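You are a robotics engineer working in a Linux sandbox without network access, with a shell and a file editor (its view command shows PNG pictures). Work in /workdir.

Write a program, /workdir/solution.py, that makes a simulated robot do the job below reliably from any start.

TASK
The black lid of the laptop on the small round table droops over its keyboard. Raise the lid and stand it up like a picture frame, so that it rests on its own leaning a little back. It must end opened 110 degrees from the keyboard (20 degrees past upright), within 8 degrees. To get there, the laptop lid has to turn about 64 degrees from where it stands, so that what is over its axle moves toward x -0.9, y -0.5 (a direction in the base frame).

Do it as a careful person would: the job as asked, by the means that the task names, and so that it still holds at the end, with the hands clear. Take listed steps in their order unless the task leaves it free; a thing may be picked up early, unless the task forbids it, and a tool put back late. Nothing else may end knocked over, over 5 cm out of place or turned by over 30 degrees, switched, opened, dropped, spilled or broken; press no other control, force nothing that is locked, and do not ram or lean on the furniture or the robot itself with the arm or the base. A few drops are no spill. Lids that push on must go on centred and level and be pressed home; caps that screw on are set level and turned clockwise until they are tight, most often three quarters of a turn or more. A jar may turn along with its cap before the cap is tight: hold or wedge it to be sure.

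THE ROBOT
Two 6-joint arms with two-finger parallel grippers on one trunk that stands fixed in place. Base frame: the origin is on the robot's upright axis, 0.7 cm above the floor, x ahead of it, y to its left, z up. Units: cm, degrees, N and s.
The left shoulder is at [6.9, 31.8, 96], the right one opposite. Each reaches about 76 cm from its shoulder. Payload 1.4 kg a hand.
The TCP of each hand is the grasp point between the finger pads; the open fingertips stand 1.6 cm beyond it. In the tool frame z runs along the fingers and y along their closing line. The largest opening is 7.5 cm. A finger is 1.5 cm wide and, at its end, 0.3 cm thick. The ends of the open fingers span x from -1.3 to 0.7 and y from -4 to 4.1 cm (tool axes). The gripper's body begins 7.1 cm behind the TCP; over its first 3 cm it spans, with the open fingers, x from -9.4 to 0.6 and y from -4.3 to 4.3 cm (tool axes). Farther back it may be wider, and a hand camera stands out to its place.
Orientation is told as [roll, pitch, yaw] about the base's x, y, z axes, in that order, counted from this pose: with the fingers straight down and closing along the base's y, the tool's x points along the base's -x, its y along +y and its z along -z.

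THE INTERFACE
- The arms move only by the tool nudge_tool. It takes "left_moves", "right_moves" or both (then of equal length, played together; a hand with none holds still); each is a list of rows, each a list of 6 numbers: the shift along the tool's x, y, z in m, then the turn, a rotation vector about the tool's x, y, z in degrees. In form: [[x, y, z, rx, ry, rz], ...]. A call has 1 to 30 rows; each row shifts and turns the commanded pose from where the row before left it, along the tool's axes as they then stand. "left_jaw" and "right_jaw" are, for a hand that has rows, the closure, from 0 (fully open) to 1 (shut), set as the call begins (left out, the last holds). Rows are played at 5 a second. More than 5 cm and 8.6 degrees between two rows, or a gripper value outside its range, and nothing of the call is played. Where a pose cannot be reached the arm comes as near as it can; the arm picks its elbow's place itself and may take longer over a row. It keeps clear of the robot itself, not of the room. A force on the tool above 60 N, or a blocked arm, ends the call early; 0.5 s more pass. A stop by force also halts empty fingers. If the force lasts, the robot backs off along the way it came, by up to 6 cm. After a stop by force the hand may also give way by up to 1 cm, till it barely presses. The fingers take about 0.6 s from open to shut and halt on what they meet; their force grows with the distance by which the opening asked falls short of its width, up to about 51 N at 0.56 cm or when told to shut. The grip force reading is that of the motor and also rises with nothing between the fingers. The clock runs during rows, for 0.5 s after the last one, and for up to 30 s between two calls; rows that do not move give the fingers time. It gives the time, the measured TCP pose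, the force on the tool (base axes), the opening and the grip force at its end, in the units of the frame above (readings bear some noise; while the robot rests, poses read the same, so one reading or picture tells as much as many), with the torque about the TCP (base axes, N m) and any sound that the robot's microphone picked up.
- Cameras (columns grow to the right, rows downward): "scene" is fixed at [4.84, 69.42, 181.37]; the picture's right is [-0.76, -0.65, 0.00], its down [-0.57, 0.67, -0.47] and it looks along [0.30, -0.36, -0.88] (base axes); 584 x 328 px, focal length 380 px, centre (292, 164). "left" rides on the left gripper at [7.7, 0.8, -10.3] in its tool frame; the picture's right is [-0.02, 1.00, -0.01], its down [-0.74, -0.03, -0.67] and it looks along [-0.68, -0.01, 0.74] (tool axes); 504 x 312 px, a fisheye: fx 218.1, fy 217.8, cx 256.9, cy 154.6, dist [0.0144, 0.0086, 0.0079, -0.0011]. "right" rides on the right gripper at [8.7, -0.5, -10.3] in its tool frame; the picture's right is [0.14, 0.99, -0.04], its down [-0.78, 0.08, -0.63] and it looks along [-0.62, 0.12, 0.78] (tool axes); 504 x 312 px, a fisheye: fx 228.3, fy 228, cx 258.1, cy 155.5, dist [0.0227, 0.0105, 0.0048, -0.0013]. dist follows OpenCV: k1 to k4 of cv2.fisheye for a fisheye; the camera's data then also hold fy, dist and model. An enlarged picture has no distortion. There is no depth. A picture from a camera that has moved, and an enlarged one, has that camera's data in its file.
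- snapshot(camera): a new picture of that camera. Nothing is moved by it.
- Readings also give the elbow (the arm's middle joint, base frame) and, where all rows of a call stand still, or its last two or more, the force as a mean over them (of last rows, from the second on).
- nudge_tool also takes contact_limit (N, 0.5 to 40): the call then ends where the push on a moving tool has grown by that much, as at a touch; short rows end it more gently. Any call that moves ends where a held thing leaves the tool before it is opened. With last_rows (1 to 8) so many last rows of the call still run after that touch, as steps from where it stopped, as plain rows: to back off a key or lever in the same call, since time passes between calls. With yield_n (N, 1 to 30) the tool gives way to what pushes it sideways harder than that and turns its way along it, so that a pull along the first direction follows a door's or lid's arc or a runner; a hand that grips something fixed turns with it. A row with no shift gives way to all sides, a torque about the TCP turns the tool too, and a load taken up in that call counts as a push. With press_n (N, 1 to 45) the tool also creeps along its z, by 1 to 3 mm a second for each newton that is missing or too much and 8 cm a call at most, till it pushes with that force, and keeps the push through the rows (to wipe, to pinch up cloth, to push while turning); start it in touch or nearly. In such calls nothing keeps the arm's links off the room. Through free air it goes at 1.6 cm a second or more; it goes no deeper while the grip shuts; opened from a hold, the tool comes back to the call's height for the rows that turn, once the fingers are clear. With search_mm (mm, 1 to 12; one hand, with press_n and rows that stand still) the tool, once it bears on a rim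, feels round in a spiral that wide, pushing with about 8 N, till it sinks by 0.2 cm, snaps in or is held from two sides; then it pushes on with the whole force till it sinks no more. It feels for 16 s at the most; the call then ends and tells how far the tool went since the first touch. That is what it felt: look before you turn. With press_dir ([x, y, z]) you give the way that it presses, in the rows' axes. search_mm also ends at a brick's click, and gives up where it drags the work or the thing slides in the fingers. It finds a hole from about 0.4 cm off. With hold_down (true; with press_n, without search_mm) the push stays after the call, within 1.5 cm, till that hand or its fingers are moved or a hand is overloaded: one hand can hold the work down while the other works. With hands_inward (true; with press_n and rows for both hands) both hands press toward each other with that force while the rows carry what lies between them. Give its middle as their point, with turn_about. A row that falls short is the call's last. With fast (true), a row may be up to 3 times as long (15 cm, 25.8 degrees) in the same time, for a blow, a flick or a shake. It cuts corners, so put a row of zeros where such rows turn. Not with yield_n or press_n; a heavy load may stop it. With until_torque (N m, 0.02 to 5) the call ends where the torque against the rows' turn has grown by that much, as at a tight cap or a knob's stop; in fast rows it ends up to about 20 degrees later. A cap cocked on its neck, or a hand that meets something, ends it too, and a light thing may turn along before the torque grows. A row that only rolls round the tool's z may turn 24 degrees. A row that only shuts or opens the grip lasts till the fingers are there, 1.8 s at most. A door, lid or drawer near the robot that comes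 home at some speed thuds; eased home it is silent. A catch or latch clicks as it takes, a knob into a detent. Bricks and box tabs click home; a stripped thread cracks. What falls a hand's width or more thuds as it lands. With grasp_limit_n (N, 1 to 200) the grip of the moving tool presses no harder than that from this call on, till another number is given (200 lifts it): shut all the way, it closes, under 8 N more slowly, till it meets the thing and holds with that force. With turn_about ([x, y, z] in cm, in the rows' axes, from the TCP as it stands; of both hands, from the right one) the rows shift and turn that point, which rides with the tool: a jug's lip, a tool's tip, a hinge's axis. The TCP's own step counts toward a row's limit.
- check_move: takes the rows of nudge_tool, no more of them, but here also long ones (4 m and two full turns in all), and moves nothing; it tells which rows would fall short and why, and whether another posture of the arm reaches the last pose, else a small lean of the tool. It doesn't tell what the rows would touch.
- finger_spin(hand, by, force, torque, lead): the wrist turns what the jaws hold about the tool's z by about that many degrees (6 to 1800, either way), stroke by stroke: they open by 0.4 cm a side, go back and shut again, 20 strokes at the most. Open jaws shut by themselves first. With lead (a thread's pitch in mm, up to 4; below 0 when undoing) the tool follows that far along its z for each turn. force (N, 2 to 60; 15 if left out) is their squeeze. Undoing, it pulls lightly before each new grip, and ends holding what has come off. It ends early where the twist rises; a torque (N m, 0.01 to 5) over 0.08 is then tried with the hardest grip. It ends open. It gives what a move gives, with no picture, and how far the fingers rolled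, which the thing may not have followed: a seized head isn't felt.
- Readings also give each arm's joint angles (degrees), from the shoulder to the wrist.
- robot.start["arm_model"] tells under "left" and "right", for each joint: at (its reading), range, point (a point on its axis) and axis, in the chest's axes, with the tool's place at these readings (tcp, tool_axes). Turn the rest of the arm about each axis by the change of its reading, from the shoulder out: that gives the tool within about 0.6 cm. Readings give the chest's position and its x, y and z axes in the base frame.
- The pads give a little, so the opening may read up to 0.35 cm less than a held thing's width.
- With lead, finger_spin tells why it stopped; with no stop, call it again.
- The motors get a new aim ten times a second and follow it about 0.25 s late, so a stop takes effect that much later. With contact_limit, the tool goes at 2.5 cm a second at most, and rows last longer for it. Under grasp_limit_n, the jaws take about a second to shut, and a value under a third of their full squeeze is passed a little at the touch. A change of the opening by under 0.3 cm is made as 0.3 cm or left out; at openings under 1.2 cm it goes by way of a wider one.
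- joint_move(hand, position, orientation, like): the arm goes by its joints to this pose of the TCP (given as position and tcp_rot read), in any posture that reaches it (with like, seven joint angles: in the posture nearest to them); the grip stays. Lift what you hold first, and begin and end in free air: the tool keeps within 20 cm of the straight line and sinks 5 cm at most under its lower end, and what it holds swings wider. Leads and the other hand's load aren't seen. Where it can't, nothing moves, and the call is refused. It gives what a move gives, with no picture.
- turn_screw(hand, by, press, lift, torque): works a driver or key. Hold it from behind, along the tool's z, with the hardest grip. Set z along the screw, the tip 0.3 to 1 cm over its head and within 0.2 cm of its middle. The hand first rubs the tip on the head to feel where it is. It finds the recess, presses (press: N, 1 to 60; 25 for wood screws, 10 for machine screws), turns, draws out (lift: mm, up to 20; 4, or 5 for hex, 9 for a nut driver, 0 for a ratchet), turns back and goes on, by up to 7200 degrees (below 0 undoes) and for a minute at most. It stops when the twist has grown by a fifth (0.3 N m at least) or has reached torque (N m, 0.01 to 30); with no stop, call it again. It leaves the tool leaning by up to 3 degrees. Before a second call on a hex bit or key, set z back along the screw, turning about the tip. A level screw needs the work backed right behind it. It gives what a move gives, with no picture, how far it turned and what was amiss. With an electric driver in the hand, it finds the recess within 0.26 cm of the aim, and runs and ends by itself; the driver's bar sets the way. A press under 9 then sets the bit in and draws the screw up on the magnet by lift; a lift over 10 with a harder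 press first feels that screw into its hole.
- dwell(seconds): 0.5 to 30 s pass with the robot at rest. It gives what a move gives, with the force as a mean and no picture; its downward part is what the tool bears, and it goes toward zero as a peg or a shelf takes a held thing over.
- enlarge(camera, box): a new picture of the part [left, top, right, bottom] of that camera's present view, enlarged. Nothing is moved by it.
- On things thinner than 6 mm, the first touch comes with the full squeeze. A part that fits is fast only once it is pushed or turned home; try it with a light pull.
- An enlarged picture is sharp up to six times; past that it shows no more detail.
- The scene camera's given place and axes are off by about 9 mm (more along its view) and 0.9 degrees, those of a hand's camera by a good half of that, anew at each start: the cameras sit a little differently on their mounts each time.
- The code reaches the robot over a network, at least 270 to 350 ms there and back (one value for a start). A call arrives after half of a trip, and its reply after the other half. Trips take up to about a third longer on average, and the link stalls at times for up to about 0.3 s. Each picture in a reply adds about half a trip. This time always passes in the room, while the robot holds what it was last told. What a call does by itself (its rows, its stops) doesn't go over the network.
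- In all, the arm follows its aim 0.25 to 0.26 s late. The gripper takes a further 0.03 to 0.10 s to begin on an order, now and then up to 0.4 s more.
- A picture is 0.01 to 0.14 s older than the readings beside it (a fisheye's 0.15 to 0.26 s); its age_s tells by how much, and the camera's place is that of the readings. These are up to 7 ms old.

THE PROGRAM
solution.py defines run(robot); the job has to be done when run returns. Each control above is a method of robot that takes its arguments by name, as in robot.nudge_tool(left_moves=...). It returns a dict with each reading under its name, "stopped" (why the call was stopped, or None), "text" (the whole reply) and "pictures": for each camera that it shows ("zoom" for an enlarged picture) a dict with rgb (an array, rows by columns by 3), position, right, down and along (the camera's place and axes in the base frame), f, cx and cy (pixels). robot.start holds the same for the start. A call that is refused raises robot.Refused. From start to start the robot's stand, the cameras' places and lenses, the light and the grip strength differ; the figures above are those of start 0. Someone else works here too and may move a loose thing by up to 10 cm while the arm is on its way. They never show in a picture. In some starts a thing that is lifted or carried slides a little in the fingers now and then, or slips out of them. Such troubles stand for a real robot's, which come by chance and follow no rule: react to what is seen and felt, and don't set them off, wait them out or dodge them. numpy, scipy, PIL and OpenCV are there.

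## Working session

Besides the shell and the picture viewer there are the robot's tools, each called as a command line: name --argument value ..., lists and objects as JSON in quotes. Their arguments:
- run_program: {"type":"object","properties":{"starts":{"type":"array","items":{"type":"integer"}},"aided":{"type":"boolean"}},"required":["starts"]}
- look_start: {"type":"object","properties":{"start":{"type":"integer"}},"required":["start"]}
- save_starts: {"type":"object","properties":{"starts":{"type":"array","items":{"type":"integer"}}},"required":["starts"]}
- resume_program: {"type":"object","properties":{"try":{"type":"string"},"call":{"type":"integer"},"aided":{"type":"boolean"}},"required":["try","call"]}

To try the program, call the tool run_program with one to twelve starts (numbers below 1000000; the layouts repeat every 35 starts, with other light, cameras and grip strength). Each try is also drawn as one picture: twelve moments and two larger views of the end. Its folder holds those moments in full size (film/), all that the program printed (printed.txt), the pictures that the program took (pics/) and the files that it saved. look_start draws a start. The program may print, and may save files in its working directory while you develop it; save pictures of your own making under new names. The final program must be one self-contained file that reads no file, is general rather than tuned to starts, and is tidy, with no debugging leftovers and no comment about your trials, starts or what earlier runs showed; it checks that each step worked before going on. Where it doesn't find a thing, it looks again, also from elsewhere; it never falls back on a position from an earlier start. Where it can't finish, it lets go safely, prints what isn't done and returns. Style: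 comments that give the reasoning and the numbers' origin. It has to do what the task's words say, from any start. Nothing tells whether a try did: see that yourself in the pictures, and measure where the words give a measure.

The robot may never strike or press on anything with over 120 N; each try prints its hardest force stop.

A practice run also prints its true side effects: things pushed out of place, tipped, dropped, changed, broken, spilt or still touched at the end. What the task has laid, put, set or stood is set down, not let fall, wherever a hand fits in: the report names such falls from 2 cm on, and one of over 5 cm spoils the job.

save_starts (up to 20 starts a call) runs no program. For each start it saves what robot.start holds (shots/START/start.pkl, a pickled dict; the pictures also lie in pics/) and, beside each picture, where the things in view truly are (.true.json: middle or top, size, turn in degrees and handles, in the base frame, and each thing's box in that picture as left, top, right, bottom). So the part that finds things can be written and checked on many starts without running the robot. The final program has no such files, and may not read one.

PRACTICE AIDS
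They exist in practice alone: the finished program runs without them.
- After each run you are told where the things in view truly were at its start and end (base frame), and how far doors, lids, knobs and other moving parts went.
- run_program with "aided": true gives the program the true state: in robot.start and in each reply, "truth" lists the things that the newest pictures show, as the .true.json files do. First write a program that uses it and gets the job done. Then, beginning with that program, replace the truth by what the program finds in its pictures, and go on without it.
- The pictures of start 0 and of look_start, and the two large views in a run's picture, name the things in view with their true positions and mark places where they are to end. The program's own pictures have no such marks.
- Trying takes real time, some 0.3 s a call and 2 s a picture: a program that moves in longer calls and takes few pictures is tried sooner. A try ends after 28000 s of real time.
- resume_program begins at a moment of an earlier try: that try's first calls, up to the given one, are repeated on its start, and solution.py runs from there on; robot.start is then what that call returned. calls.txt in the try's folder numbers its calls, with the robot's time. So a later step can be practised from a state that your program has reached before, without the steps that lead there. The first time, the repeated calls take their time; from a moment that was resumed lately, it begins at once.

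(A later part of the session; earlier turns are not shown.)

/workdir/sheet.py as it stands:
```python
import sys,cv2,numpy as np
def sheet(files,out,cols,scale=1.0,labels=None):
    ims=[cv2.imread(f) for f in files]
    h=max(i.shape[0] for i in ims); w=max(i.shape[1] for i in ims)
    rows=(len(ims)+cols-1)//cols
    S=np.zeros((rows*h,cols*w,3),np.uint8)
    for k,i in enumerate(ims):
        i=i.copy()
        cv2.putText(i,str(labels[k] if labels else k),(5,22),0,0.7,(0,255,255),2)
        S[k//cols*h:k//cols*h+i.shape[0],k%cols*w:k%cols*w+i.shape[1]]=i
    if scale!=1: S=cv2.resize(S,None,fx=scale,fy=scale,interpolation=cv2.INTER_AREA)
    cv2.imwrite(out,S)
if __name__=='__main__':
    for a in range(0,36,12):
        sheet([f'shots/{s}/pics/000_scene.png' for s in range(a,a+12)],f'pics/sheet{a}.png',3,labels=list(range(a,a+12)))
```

View /workdir/pics/sheet0.png

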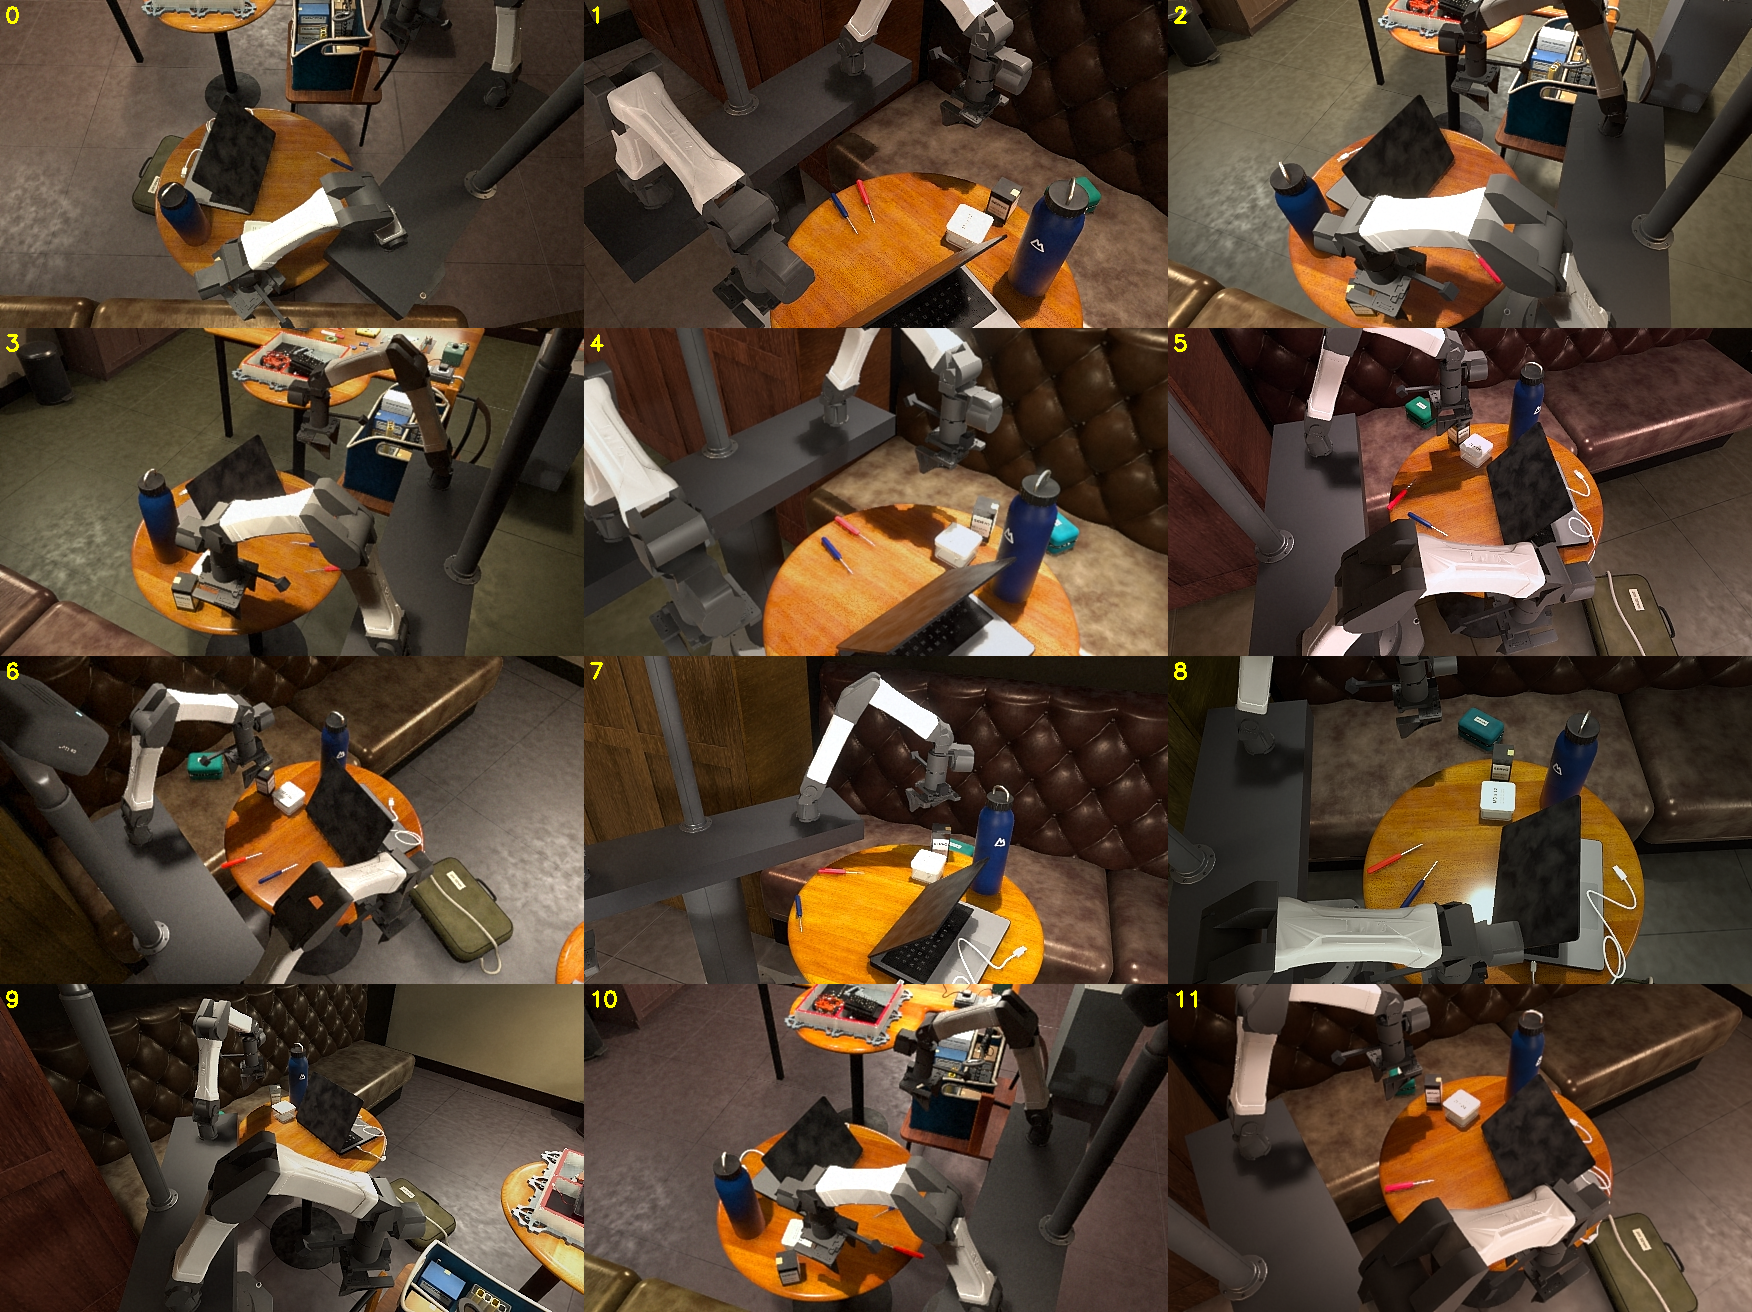

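View /workdir/pics/sheet12.png

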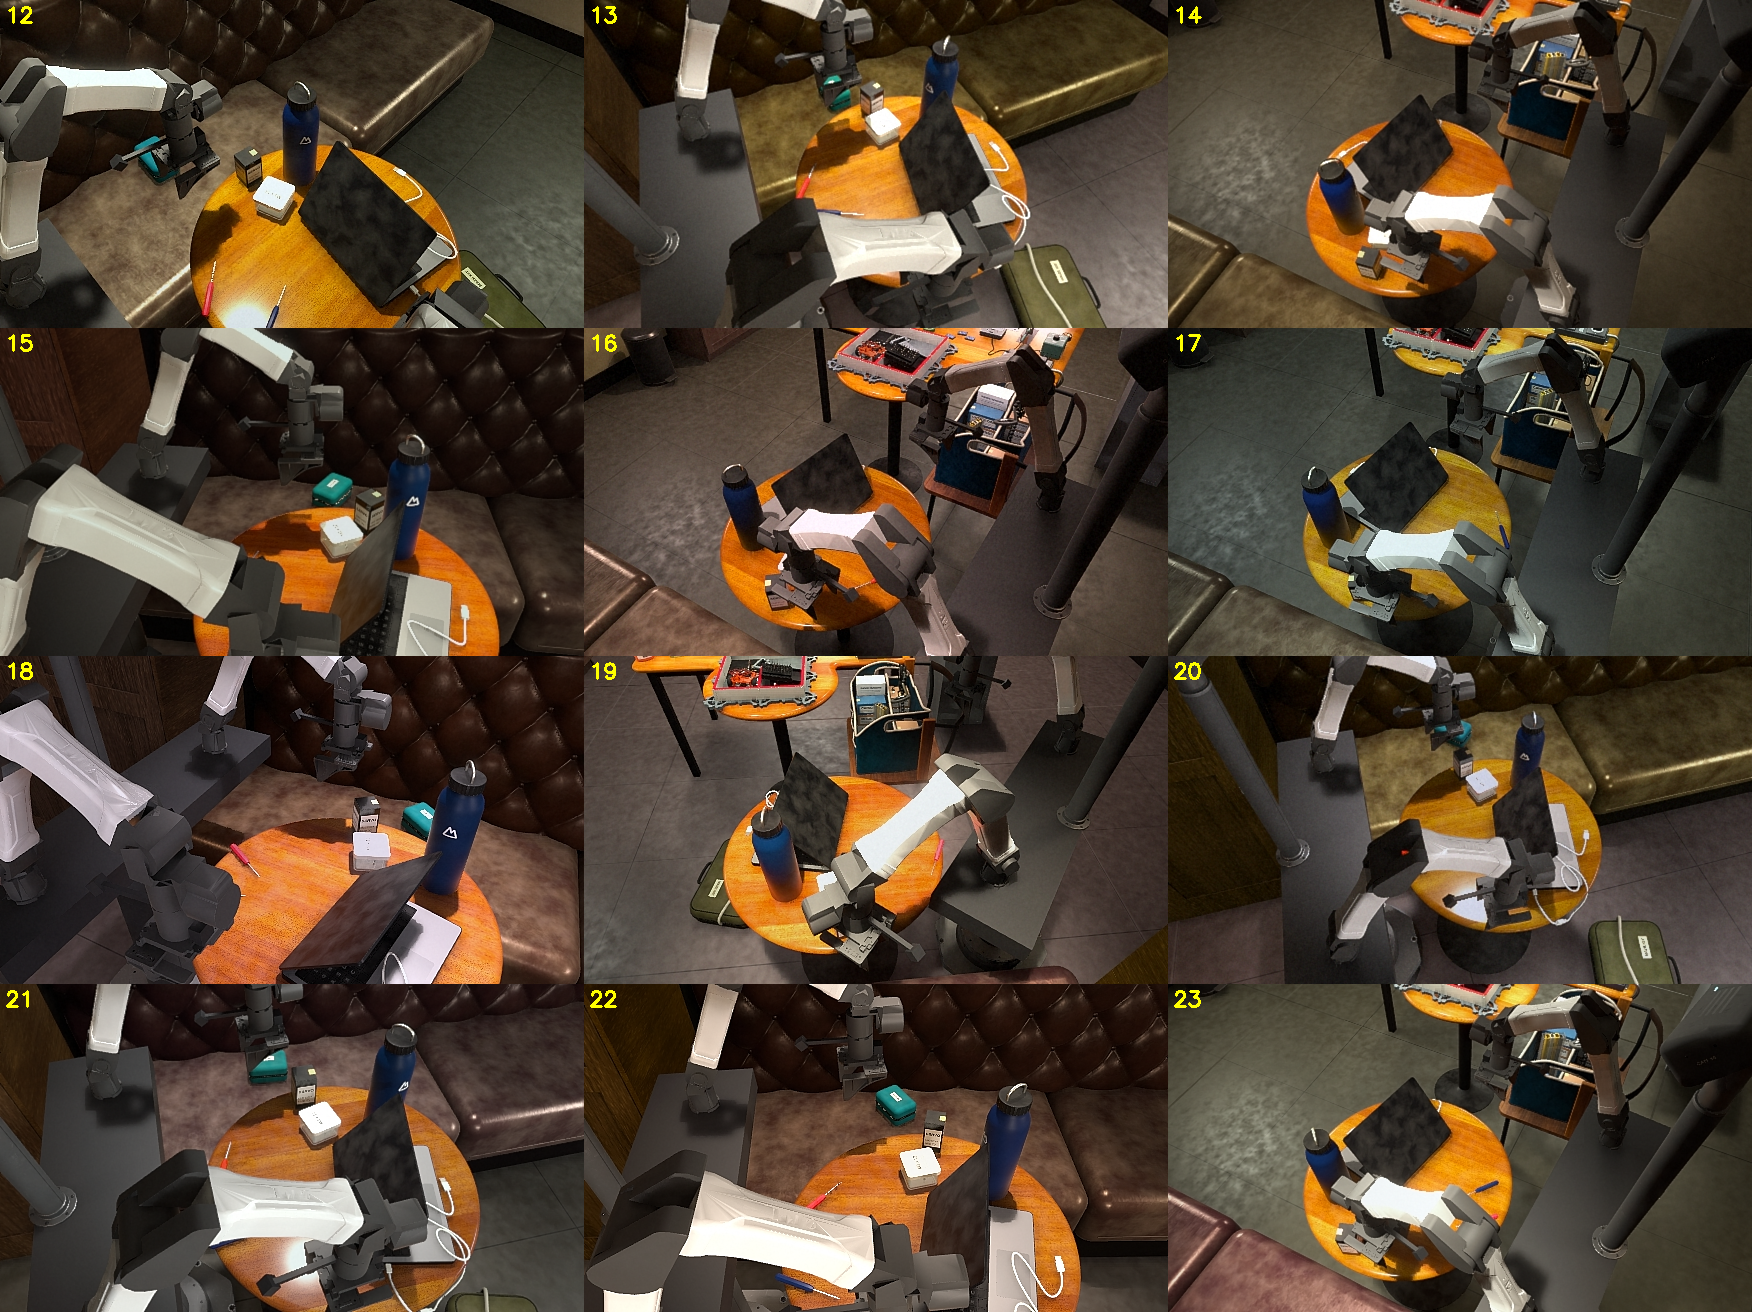

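View /workdir/pics/sheet24.png

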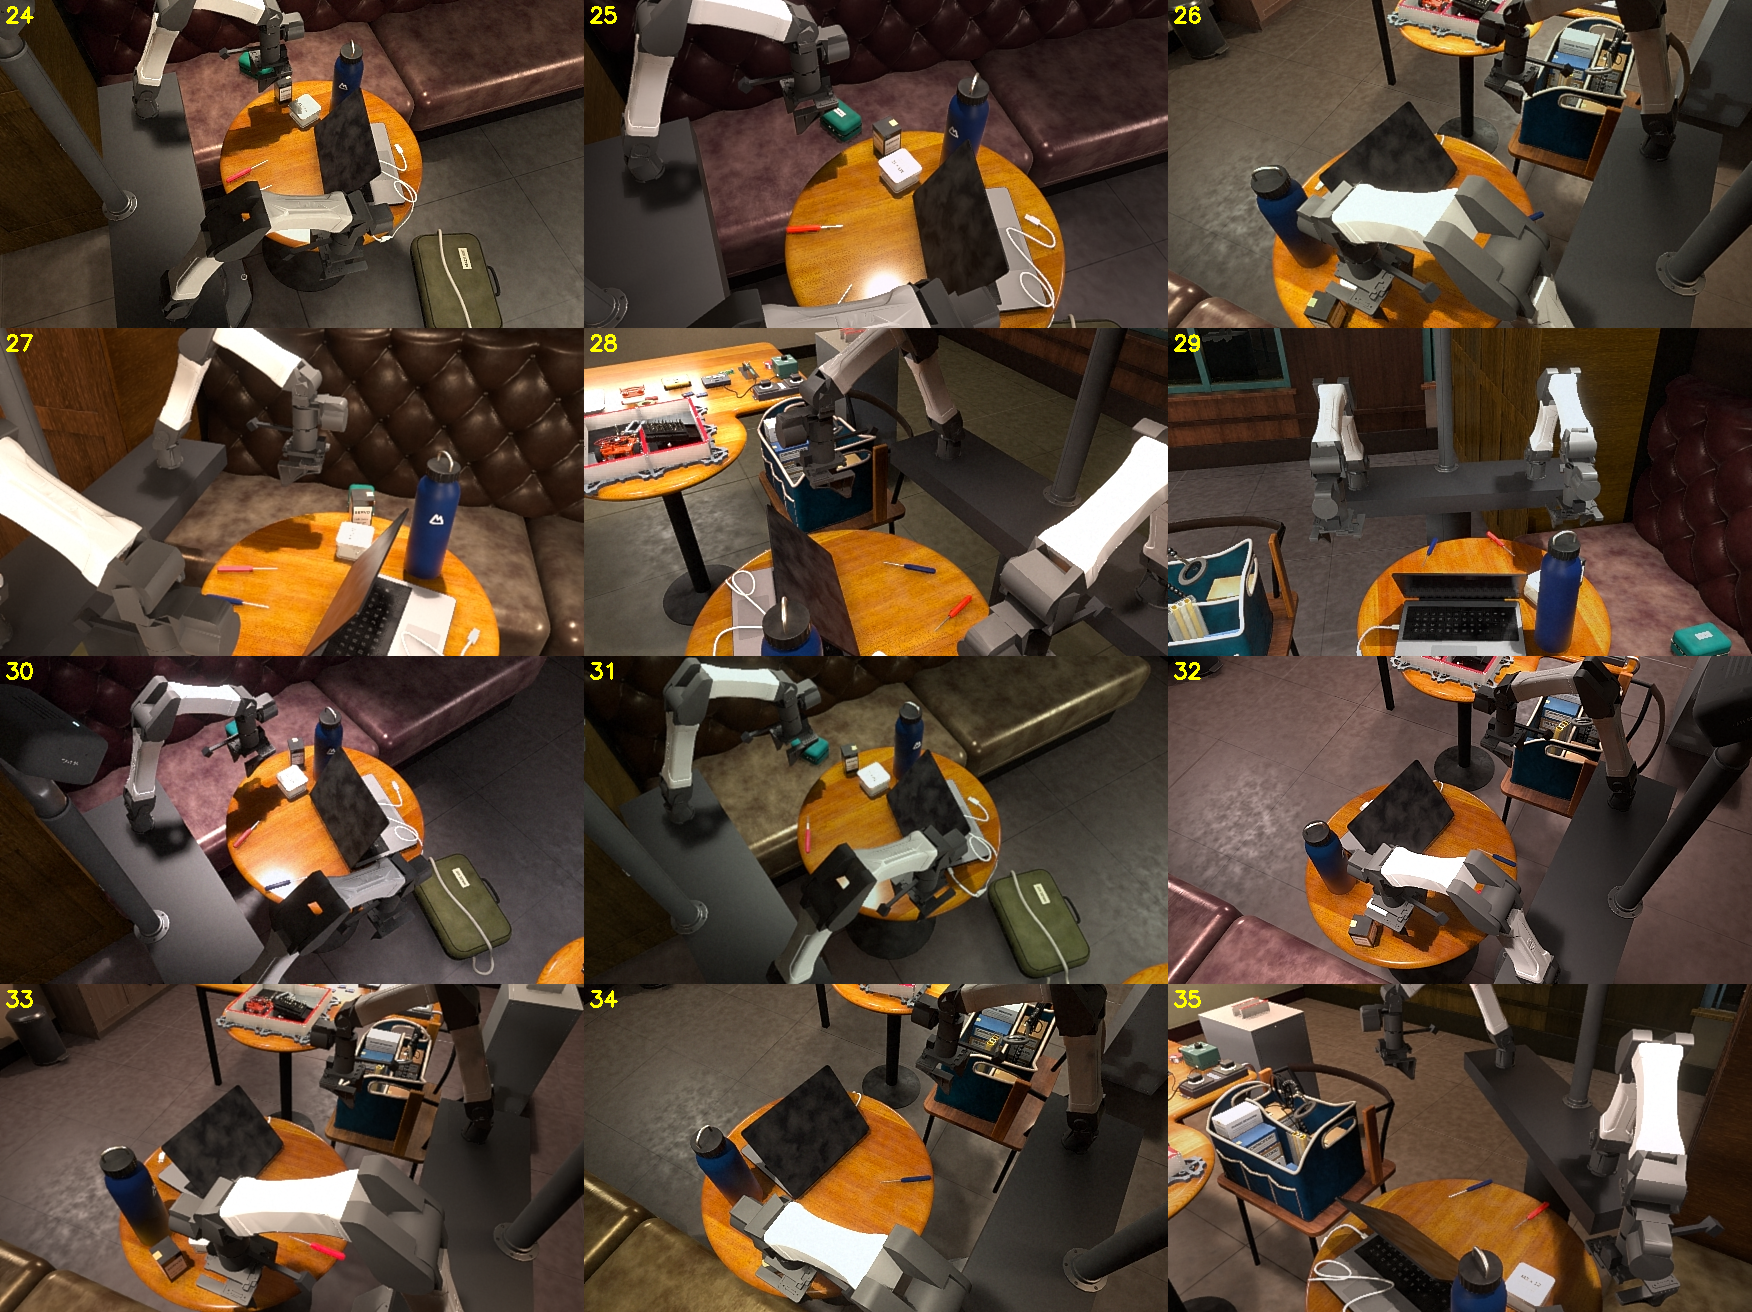

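```bash
cd /workdir; cat shots/1/pics/000_scene.true.json; echo; cat shots/8/pics/000_scene.true.json; echo; python3 -c "
from sheet import sheet
fs=[];lb=[]
for s in [1,2,5,7,11,13]:
    fs+= [f'shots/{s}/pics/000_left.png',f'shots/{s}/pics/000_right.png']; lb+=[f'{s}L',f'{s}R']
sheet(fs,'pics/hand.png',4,labels=lb)"
```

```text
{"time_s": 0.0, "things": [{"name": "laptop lid", "centre": [59.5, -9.8, 85.4], "handles": [[64.4, -11.1, 95.1]], "moves": "turns", "axis": [-0.27, -0.96, 0.0], "pivot": [51.1, -22.8, 75.2], "now": 62.9, "shut_open": [0.0, 130.0], "box": [252, 234, 424, 328]}, {"name": "parts carton", "centre": [59.4, 22.8, 78.1], "size": [5.2, 5.2, 8.8], "yaw": 93.0, "tilt": 0, "foot_top_z": [73.7, 82.4], "box": [401, 177, 439, 225]}, {"name": "laptop cable plug", "centre": [59.5, -25.8, 74.5], "size": [1.1, 0.6, 2.5], "yaw": 165.0, "tilt": 90, "foot_top_z": [74.2, 74.8]}, {"name": "adapter lead", "centre": [59.6, -31.9, 74.0], "corners": [[59.2, -27.0, 74.5], [61.4, -35.4, 72.4], [62.0, -35.4, 71.9], [59.2, -27.0, 74.5]], "top_z": 75.0}, {"name": "parts box lid", "centre": [57.4, 12.2, 78.3], "size": [8.0, 8.0, 1.1], "yaw": 99.0, "tilt": 0, "foot_top_z": [77.8, 78.9], "box": [362, 204, 409, 245]}, {"name": "small parts box", "centre": [57.4, 12.2, 76.1], "size": [7.5, 7.5, 4.8], "yaw": 99.0, "tilt": 0, "foot_top_z": [73.7, 78.5], "box": [362, 231, 405, 250]}, {"name": "small screwdriver", "centre": [33.9, 4.4, 74.4], "size": [1.5, 1.5, 13.3], "yaw": -121.0, "tilt": 90, "foot_top_z": [73.4, 75.4], "box": [273, 180, 291, 223]}, {"name": "small screwdriver", "centre": [32.5, -1.7, 74.4], "size": [1.5, 1.5, 13.3], "yaw": 71.0, "tilt": 90, "foot_top_z": [73.4, 75.4], "box": [247, 193, 274, 234]}, {"name": "laptop", "centre": [66.1, -11.6, 74.4], "size": [22.8, 1.5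, 29.6], "yaw": 165.0, "tilt": 90, "foot_top_z": [73.7, 75.2], "box": [282, 265, 437, 328]}, {"name": "usb cable", "centre": [72.5, -22.5, 74.2], "corners": [[65.6, -35.0, 69.6], [73.0, -31.5, 70.9], [80.4, -10.6, 74.1], [69.6, -11.3, 75.4]], "top_z": 75.9}, {"name": "laptop power key", "centre": [61.7, 2.4, 75.3], "handles": [[61.7, 2.4, 75.3]], "moves": "slides", "axis": [0.0, 0.0, -1.0], "now": -0.0, "shut_open": [0.0, 0.1], "box": [370, 269, 380, 278]}, {"name": "water bottle", "centre": [72.9, 11.6, 87.3], "size": [8.6, 8.6, 27.2], "yaw": 109.0, "tilt": 0, "foot_top_z": [73.7, 100.9], "box": [424, 195, 501, 297]}, {"name": "bottle cap", "centre": [72.9, 11.6, 102.1], "size": [6.4, 6.4, 5.2], "yaw": 109.0, "tilt": 0, "foot_top_z": [99.5, 104.7], "box": [461, 177, 505, 218]}]}
{"time_s": 0.0, "things": [{"name": "laptop lid", "centre": [62.9, -11.0, 85.1], "handles": [[69.6, -13.0, 93.6]], "moves": "turns", "axis": [-0.28, -0.96, 0.0], "pivot": [52.3, -23.4, 76.2], "now": 50.5, "shut_open": [0.0, 130.0], "box": [323, 139, 413, 293]}, {"name": "laptop cable plug", "centre": [60.7, -26.5, 75.5], "size": [1.1, 0.6, 2.5], "yaw": 164.0, "tilt": 90, "foot_top_z": [75.2, 75.8], "box": [362, 306, 368, 316]}, {"name": "adapter lead", "centre": [60.8, -32.6, 75.0], "corners": [[60.3, -27.7, 75.5], [62.4, -36.1, 73.2], [63.0, -36.1, 72.7], [60.3, -27.7, 75.5]], "top_z": 76.0}, {"name": "small screwdriver", "centre": [39.6, -6.1, 75.4], "size": [1.5, 1.5, 14.3], "yaw": 140.0, "tilt": 90, "foot_top_z": [74.4, 76.3], "box": [232, 205, 270, 252]}, {"name": "parts carton", "centre": [62.7, 21.1, 79.6], "size": [4.9, 4.9, 9.7], "yaw": 75.0, "tilt": 0, "foot_top_z": [74.7, 84.4], "box": [322, 87, 346, 127]}, {"name": "parts box lid", "centre": [60.1, 11.9, 79.4], "size": [8.0, 8.0, 1.1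], "yaw": 77.0, "tilt": 0, "foot_top_z": [78.8, 79.9], "box": [312, 125, 347, 157]}, {"name": "small parts box", "centre": [60.1, 11.9, 77.1], "size": [7.5, 7.5, 4.8], "yaw": 77.0, "tilt": 0, "foot_top_z": [74.7, 79.5], "box": [313, 155, 345, 165]}, {"name": "small screwdriver", "centre": [34.8, 1.3, 75.4], "size": [1.5, 1.5, 14.3], "yaw": -67.0, "tilt": 90, "foot_top_z": [74.4, 76.3], "box": [199, 188, 255, 218]}, {"name": "laptop", "centre": [67.5, -12.3, 75.5], "size": [22.8, 1.5, 29.6], "yaw": 164.0, "tilt": 90, "foot_top_z": [74.7, 76.2], "box": [355, 182, 437, 316]}, {"name": "water bottle", "centre": [75.0, 11.0, 88.3], "size": [8.6, 8.6, 27.2], "yaw": 54.0, "tilt": 0, "foot_top_z": [74.7, 101.9], "box": [371, 73, 430, 153]}, {"name": "usb cable", "centre": [77.4, -24.0, 74.4], "corners": [[66.4, -35.8, 70.2], [67.0, -35.8, 69.8], [84.9, -10.7, 75.1], [75.9, -12.9, 76.6]], "top_z": 76.9, "box": [418, 222, 468, 328]}, {"name": "bottle cap", "centre": [75.0, 11.0, 103.1], "size": [6.4, 6.4, 5.2], "yaw": 54.0, "tilt": 0, "foot_top_z": [100.5, 105.7], "box": [396, 54, 432, 89]}]}
```

View /workdir/pics/hand.png

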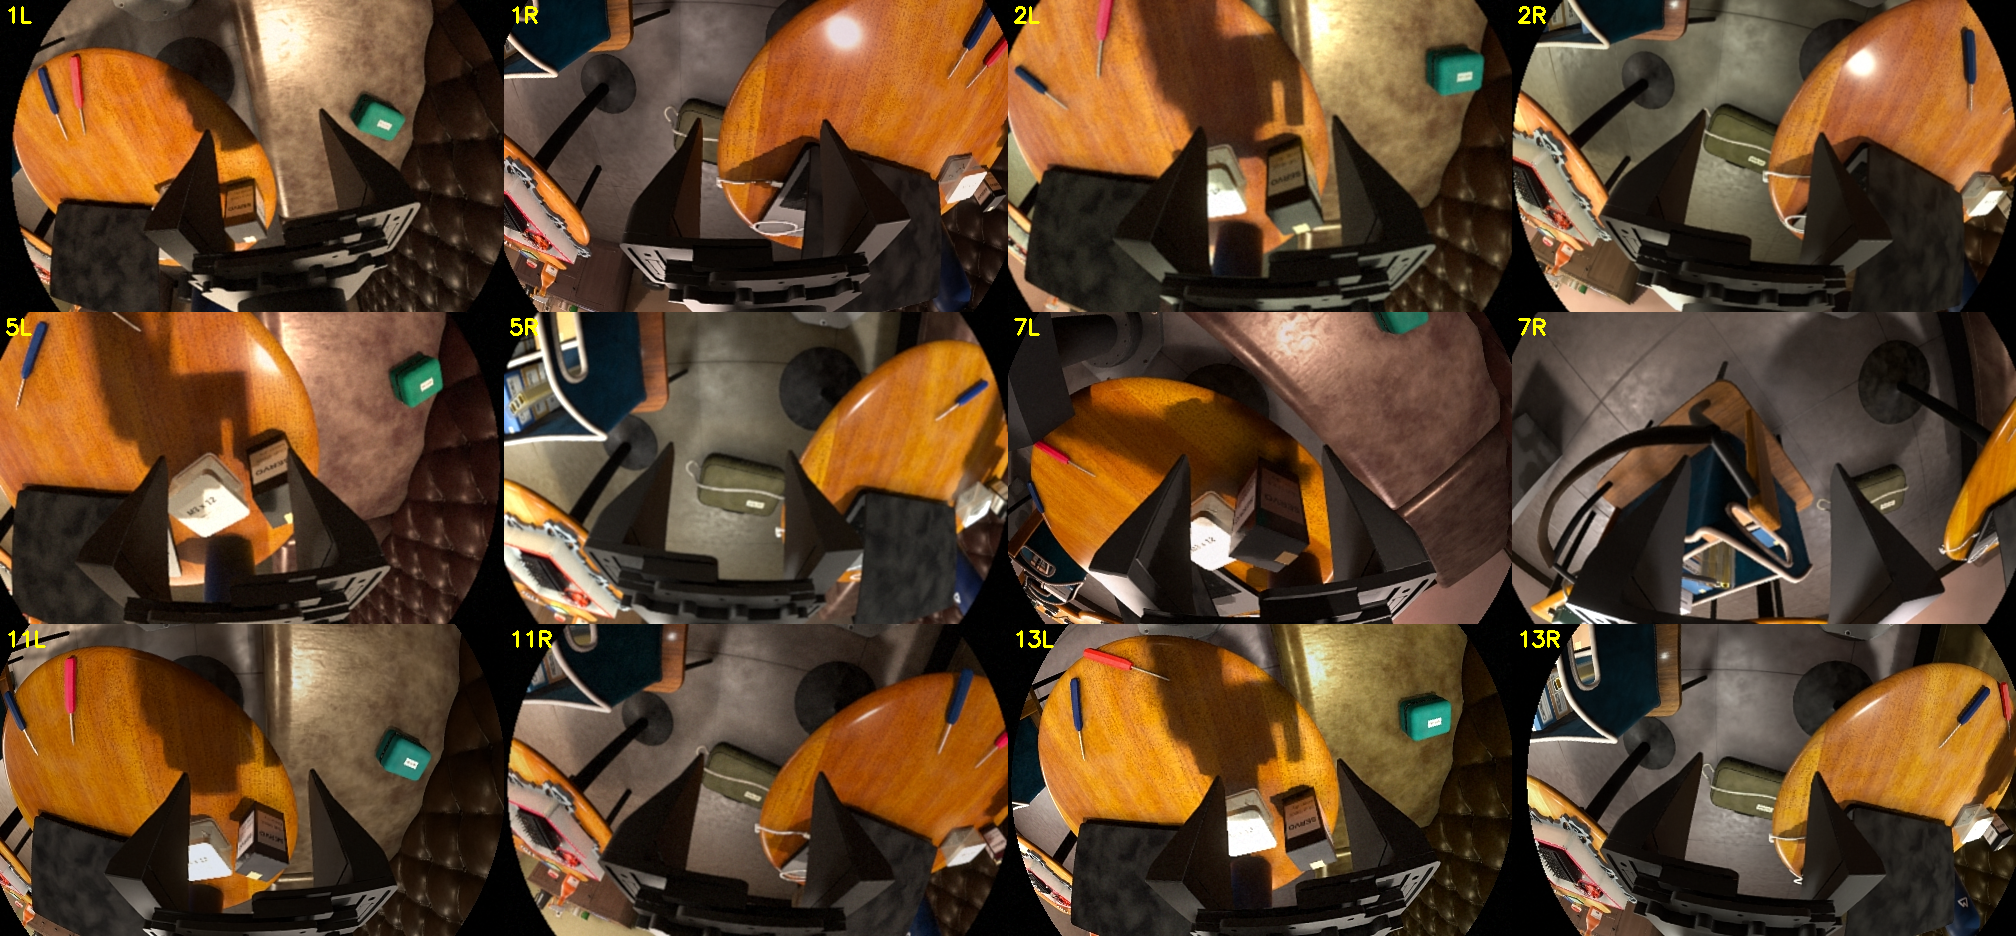

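```bash
cd /workdir; cat > kin.py <<'E'
import numpy as np,pickle,json
from scipy.spatial.transform import Rotation as Rot
J=[0,1,3,4,5,6]
def rot(axis,a):
    x,y,z=axis; K=np.array([[0,-z,y],[z,0,-x],[-y,x,0]])
    return np.eye(3)+np.sin(a)*K+(1-np.cos(a))*K@K
class Arm:
    def __init__(s,start,side):
        m=start['arm_model'][side]; c=np.array(start['chest position']); A=np.array(start['chest axes']).T
        s.at=np.array(m['at'])[J]; s.rng=np.array(m['range'])[J]
        s.pt=np.array(m['point'])[J]@A.T+c; s.ax=np.array(m['axis'])[J]@A.T
        s.ax/=np.linalg.norm(s.ax,axis=1)[:,None]
        s.tcp=A@np.array(m['tcp'])+c; s.R=A@np.array(m['tool_axes']).T
    def fk(s,q):
        R=np.eye(3);t=np.zeros(3);P=[];X=[]
        for i in range(6):
            P.append(R@s.pt[i]+t);X.append(R@s.ax[i])
            r=rot(s.ax[i],np.radians(q[i]-s.at[i]))
            t=t+R@(s.pt[i]-r@s.pt[i]);R=R@r
        return R@s.tcp+t,R@s.R,np.array(P),np.array(X)
def load(s):
    d=pickle.load(open(f'shots/{s}/start.pkl','rb'));T={}
    for c in ['scene','left','right']:
        for t in json.load(open(f'shots/{s}/pics/000_{c}.true.json'))['things']: T.setdefault(t['name'],t)
    return d,T
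if __name__=='__main__':
    np.set_printoptions(precision=2,suppress=True)
    for s in [0,1,2,3,7]:
        d,T=load(s)
        for side in ['left','right']:
            a=Arm(d,side); p,R,P,X=a.fk([0,26.7,93.5,60,90,0]); print(s,side,p,R.round(3).tolist(),P.round(2).tolist())
    for s in range(35):
        d,T=load(s); l=T['laptop lid']; h=-np.array(l['axis']);h/=np.linalg.norm(h); f=np.cross(h,[0,0,1]); th=np.radians(l['now'])
        u=f*np.cos(th)+np.array([0,0,np.sin(th)]); n=np.cross(u,h)
        c=np.array(l['centre'])-l['pivot'];H=np.array(l['handles'][0])-l['pivot']
        hc=np.array(l['pivot'])+14.8*h
        out=f"{s} hinge {hc} yaw {np.degrees(np.arctan2(f[1],f[0])):.0f} th {l['now']} c {np.array([c@u,c@h,c@n])} H {np.array([H@u,H@h,H@n])}"
        for k in ['laptop','water bottle','parts carton','small parts box']:
            if k in T:
                e=np.array(T[k]['centre'])-hc; out+=f" {k.split()[-1]} {np.array([e@f,e@h,e[2]]).round(1)}"
        print(out)
E
python3 kin.py; python3 -c "
import cv2,numpy as np
a=cv2.imread('shots/18/pics/000_scene.png')[0:140,270:420]
b=cv2.imread('shots/12/pics/000_scene.png')[70:210,95:245]
c=cv2.imread('shots/33/pics/000_scene.png')[188:328,150:300]
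d=cv2.imread('shots/29/pics/000_scene.png')[80:220,110:260]
S=np.hstack([a,b,c,d]); S=(255*(S/255.)**0.55).astype(np.uint8)
cv2.imwrite('pics/grip.png',cv2.resize(S,None,fx=3,fy=3,interpolation=cv2.INTER_CUBIC))"
```

```text
0 left [39.57 29.99 88.44] [[-1.0, -0.0, -0.004], [-0.0, 1.0, 0.0], [0.004, 0.0, -1.0]] [[6.0, 29.99, 91.92], [8.0, 29.99, 96.01], [19.86, 29.98, 119.59], [44.06, 29.99, 112.45], [47.98, 29.99, 105.04], [44.02, 29.99, 101.52]]
0 right [ 39.57 -30.01  88.45] [[-1.0, 0.0, -0.004], [0.0, 1.0, 0.0], [0.004, 0.0, -1.0]] [[6.0, -30.01, 91.92], [8.0, -30.01, 96.01], [19.86, -30.0, 119.59], [44.05, -30.01, 112.45], [47.98, -30.01, 105.04], [44.02, -30.01, 101.52]]
1 left [39.57 30.   88.44] [[-1.0, -0.0, -0.003], [-0.0, 1.0, 0.0], [0.003, 0.0, -1.0]] [[6.0, 30.0, 91.92], [8.0, 30.0, 96.01], [19.86, 30.0, 119.59], [44.06, 29.99, 112.45], [47.98, 30.0, 105.05], [44.02, 30.0, 101.52]]
1 right [ 39.57 -30.    88.44] [[-1.0, 0.0, -0.004], [0.0, 1.0, 0.0], [0.004, 0.0, -1.0]] [[6.0, -30.0, 91.92], [8.0, -30.0, 96.01], [19.87, -30.0, 119.59], [44.05, -30.0, 112.45], [47.98, -30.0, 105.04], [44.01, -30.0, 101.52]]
2 left [39.56 30.01 88.43] [[-1.0, -0.0, -0.004], [-0.0, 1.0, 0.0], [0.004, 0.0, -1.0]] [[5.99, 30.01, 91.91], [7.99, 30.01, 96.0], [19.85, 30.01, 119.59], [44.05, 30.01, 112.45], [47.96, 30.01, 105.03], [44.0, 30.02, 101.52]]
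2 right [ 39.55 -29.99  88.43] [[-1.0, 0.0, -0.003], [0.0, 1.0, 0.0], [0.003, 0.0, -1.0]] [[5.99, -29.99, 91.91], [7.99, -29.98, 96.0], [19.85, -29.99, 119.58], [44.05, -29.99, 112.45], [47.96, -30.0, 105.03], [44.01, -29.99, 101.52]]
3 left [39.58 29.99 88.45] [[-1.0, 0.0, -0.004], [0.0, 1.0, 0.0], [0.004, 0.0, -1.0]] [[6.01, 29.99, 91.92], [8.01, 29.99, 96.01], [19.87, 29.99, 119.6], [44.06, 29.99, 112.46], [47.98, 29.98, 105.04], [44.03, 29.99, 101.53]]
3 right [ 39.58 -30.    88.44] [[-1.0, 0.0, -0.004], [0.0, 1.0, -0.0], [0.004, -0.0, -1.0]] [[6.01, -30.01, 91.92], [8.01, -30.01, 96.01], [19.87, -30.0, 119.6], [44.07, -30.0, 112.45], [47.99, -30.0, 105.04], [44.03, -30.0, 101.52]]
7 left [39.58 30.01 88.44] [[-1.0, 0.0, -0.003], [0.0, 1.0, 0.0], [0.003, 0.0, -1.0]] [[6.0, 30.01, 91.92], [8.0, 30.01, 96.01], [19.86, 30.0, 119.6], [44.06, 30.0, 112.46], [47.98, 30.01, 105.05], [44.02, 30.01, 101.53]]
7 right [ 39.57 -29.99  88.44] [[-1.0, -0.0, -0.003], [0.0, 1.0, -0.0], [0.004, -0.0, -1.0]] [[6.0, -29.99, 91.92], [8.0, -29.99, 96.01], [19.86, -29.99, 119.59], [44.06, -29.98, 112.45], [47.98, -29.99, 105.04], [44.02, -29.99, 101.52]]
0 hinge [47.71 33.19 74.8 ] yaw 29 th 46.4 c [11.3  14.72  0.46] H [22.21 14.72  0.46] bottle [14.4 23.3 12.1] carton [ 2.4 30.4  3.4] box [-3.8 21.4  0.9]
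1 hinge [55.11 -8.55 75.2 ] yaw -16 th 62.9 c [11.16 14.79  0.58] H [22.1  14.86  0.49] laptop [11.4  0.  -0.8] bottle [11.7 24.2 12.1] carton [-4.4 31.3  2.9] box [-3.4 20.6  0.9]
2 hinge [50.53 -1.4  75.9 ] yaw -15 th 62.3 c [11.23 14.83  0.56] H [22.22 14.87  0.5 ] laptop [11.4  0.1 -0.7] bottle [12.4 24.8 12.1] carton [-6.7 31.   3.7] box [-3.3 21.   0.9]
3 hinge [53.81 -2.75 75.5 ] yaw -16 th 60.4 c [11.2  14.83  0.53] H [22.22 14.79  0.56] laptop [11.5 -0.  -0.7] bottle [11.6 23.1 12.1] carton [-4.7 30.8  3.3] box [-3.6 21.4  0.9]
4 hinge [54.37  0.55 74.7 ] yaw -8 th 49.4 c [11.24 14.73  0.41] H [22.29 14.73  0.43] laptop [11.6 -0.1 -0.7] bottle [10.4 22.9 12.1] carton [-4.4 30.8  3.2] box [-3.4 21.1  0.9]
5 hinge [52.03  5.64 75.8 ] yaw -5 th 51.5 c [11.3  14.76  0.42] H [22.27 14.77  0.43] laptop [11.6  0.  -0.7] bottle [12.8 24.5 12.2] carton [-6.9 29.5  3. ] box [-2.4 21.1  1. ]
6 hinge [53.43  1.14 75.6 ] yaw -5 th 64.7 c [11.28 14.85  0.48] H [22.2  14.77  0.53] laptop [11.5 -0.  -0.7] bottle [14.4 21.2 12.1] carton [-6.6 29.9  3.3] box [-2.8 20.9  0.9]
7 hinge [47.83 36.65 76.2 ] yaw 28 th 46.4 c [11.2  14.74  0.42] H [22.24 14.76  0.43] bottle [12.2 25.2 12.1] carton [-4.5 30.8  3.6] box [-3.4 21.3  0.9]
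8 hinge [56.44 -9.19 76.2 ] yaw -16 th 50.5 c [11.13 14.87  0.49] H [22.14 14.83  0.5 ] laptop [11.5  0.1 -0.7] bottle [12.2 24.6 12.1] carton [-2.5 30.8  3.4] box [-2.4 21.3  0.9]
9 hinge [47.53 37.55 75.6 ] yaw 28 th 64.4 c [11.33 14.82  0.42] H [22.31 14.78  0.42] bottle [ 8.1 23.9 12.2] carton [ 0.5 31.9  3.2] box [-1.9 21.3  1. ]
10 hinge [56.79  2.53 75.4 ] yaw -6 th 51.0 c [11.24 14.85  0.42] H [22.14 14.84  0.46] laptop [11.6  0.  -0.8] bottle [13.  25.2 12.1] carton [-6.  31.1  3.2] box [-2.6 21.8  0.9]
11 hinge [56.63 -1.5  76.  ] yaw -15 th 45.7 c [11.26 14.85  0.49] H [22.19 14.84  0.45] laptop [11.5 -0.  -0.7] bottle [14.8 22.7 12.1] carton [-9.7 29.8  2.9] box [-3.5 21.8  0.9]
12 hinge [58.5  -2.91 75.1 ] yaw -10 th 62.1 c [11.24 14.82  0.57] H [22.19 14.78  0.61] laptop [11.5  0.1 -0.7] bottle [ 7.5 25.3 12.1] carton [-3.8 31.8  3. ] box [-3.2 20.9  0.9]
13 hinge [54.97  0.85 74.9 ] yaw -8 th 60.0 c [11.21 14.79  0.38] H [22.17 14.75  0.4 ] laptop [11.5 -0.  -0.8] bottle [12.3 21.6 12.1] carton [-4.5 30.8  3.5] box [-3.3 21.7  0.9]
14 hinge [56.01  0.6  75.9 ] yaw -13 th 57.7 c [11.16 14.78  0.5 ] H [22.14 14.83  0.53] laptop [11.4  0.  -0.8] bottle [ 8.  23.3 12.1] carton [-6.7 30.6  3.3] box [-3.3 21.1  0.9]
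15 hinge [53.12  0.53 75.1 ] yaw -11 th 62.0 c [11.25 14.82  0.35] H [22.3  14.79  0.45] laptop [11.6 -0.  -0.7] bottle [10.  23.3 12.1] carton [ 1.9 29.8  3.2] box [-3.2 20.5  0.9]
16 hinge [58.42 -1.27 74.5 ] yaw -9 th 61.0 c [11.19 14.82  0.44] H [22.22 14.91  0.56] laptop [11.5  0.1 -0.7] bottle [14.3 21.9 12.1] carton [-7.1 30.3  3.5] box [-3.4 20.6  0.9]
17 hinge [52.07 -6.27 76.3 ] yaw -13 th 49.2 c [11.23 14.81  0.45] H [22.21 14.8   0.44] laptop [11.5  0.  -0.7] bottle [14.2 22.7 12.1] carton [-4.2 31.5  3.1] box [-3.1 21.7  0.9]
18 hinge [55.17 -3.74 76.3 ] yaw -10 th 45.7 c [11.15 14.77  0.6 ] H [22.19 14.87  0.6 ] laptop [11.4  0.  -0.7] bottle [13.3 25.  12.1] carton [-8.6 29.7  3.2] box [-2.3 21.7  0.9]
19 hinge [51.3  33.55 76.1 ] yaw 27 th 46.8 c [11.14 14.84  0.56] H [22.15 14.87  0.52] bottle [10.8 21.1 12.1] carton [-6.6 30.3  3.1]
20 hinge [52.22 -4.97 74.6 ] yaw -11 th 55.0 c [11.29 14.73  0.45] H [22.28 14.73  0.44] laptop [11.6 -0.  -0.7] bottle [11.  24.5 12.1] carton [-8.5 30.2  3.5] box [-3.  22.5  0.9]
21 hinge [51.89 -7.77 76.4 ] yaw -14 th 55.0 c [11.21 14.86  0.55] H [22.2  14.84  0.55] laptop [11.5  0.  -0.7] bottle [12.2 22.5 12.1] carton [-7.  31.   3.6] box [-3.3 20.8  0.9]
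22 hinge [52.88 -9.33 75.  ] yaw -17 th 62.4 c [11.18 14.83  0.41] H [22.2  14.78  0.49] laptop [11.5 -0.  -0.8] bottle [13.6 21.2 12.1] carton [-1.1 32.5  3.3] box [-3.2 21.5  0.9]
23 hinge [52.98 -0.91 74.9 ] yaw -7 th 48.0 c [11.27 14.77  0.49] H [22.28 14.76  0.51] laptop [11.5 -0.  -0.7] bottle [13.2 21.9 12.1] carton [-1.8 31.6  3.5] box [-2.5 20.8  0.9]
24 hinge [52.47  3.16 74.6 ] yaw -10 th 55.0 c [11.23 14.83  0.52] H [22.22 14.87  0.52] laptop [11.5  0.1 -0.7] bottle [ 9.9 21.1 12.1] carton [-9.  29.5  3.5] box [-2.7 21.   0.9]
25 hinge [57.11 -6.75 75.5 ] yaw -16 th 61.3 c [11.16 14.8   0.44] H [22.21 14.83  0.45] laptop [11.5 -0.  -0.7] bottle [12.1 22.5 12.1] carton [-4.5 30.9  3.1] box [-2.5 21.5  0.9]
26 hinge [51.43  4.47 76.1 ] yaw -7 th 48.6 c [11.18 14.74  0.47] H [22.21 14.69  0.51] laptop [11.5 -0.1 -0.7] bottle [13.3 23.5 12.1] carton [-2.2 32.   3.3] box [-2.2 21.5  0.9]
27 hinge [57.86  1.21 75.6 ] yaw -9 th 62.7 c [11.17 14.85  0.37] H [22.17 14.75  0.44] laptop [11.6  0.  -0.8] bottle [14.  22.3 12.1] carton [-4.4 30.9  3.5] box [-2.3 21.   0.9]
28 hinge [52.04 -7.89 75.  ] yaw -16 th 55.0 c [11.23 14.77  0.53] H [22.25 14.75  0.48] laptop [11.5  0.  -0.7] bottle [11.5 22.9 12.1] carton [-4.6 30.8  3.5] box [-2.3 21.2  0.9]
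29 hinge [53.58 -0.51 76.  ] yaw -7 th 55.0 c [11.18 14.84  0.43] H [22.13 14.89  0.48] laptop [11.5  0.1 -0.8] bottle [11.9 21.6 12.1] carton [-7.9 29.3  2.9] box [-3.1 21.4  0.9]
30 hinge [53.37  1.96 76.5 ] yaw -10 th 65.0 c [11.19 14.84  0.37] H [22.19 14.86  0.46] laptop [11.5  0.  -0.8] bottle [ 8.4 20.7 12.1] carton [ 1.9 30.4  3.3] box [-3.7 21.1  0.9]
31 hinge [57.06 -7.09 75.3 ] yaw -18 th 55.0 c [11.24 14.8   0.52] H [22.2  14.89  0.55] laptop [11.5  0.  -0.7] bottle [ 9.4 22.9 12.1] carton [-7.5 30.9  3.2] box [-2.2 21.5  0.9]
32 hinge [52.72  4.83 75.2 ] yaw -9 th 52.1 c [11.22 14.83  0.56] H [22.25 14.85  0.56] laptop [11.5  0.1 -0.7] bottle [12.6 23.  12.2] carton [-4.8 30.8  3.4] box [-4.  21.2  1. ]
33 hinge [58.6  -0.31 76.3 ] yaw -10 th 45.7 c [11.25 14.78  0.49] H [22.29 14.79  0.49] laptop [11.6 -0.  -0.7] bottle [10.5 26.6 12.1] carton [-0.5 31.   3.2] box [-2.7 20.6  0.9]
34 hinge [58.66  1.61 74.6 ] yaw -9 th 48.7 c [11.18 14.79  0.6 ] H [22.15 14.86  0.54] bottle [10.6 22.4 12.1] carton [-11.1  28.9   3. ] box [-2.8 23.   0.9]
```

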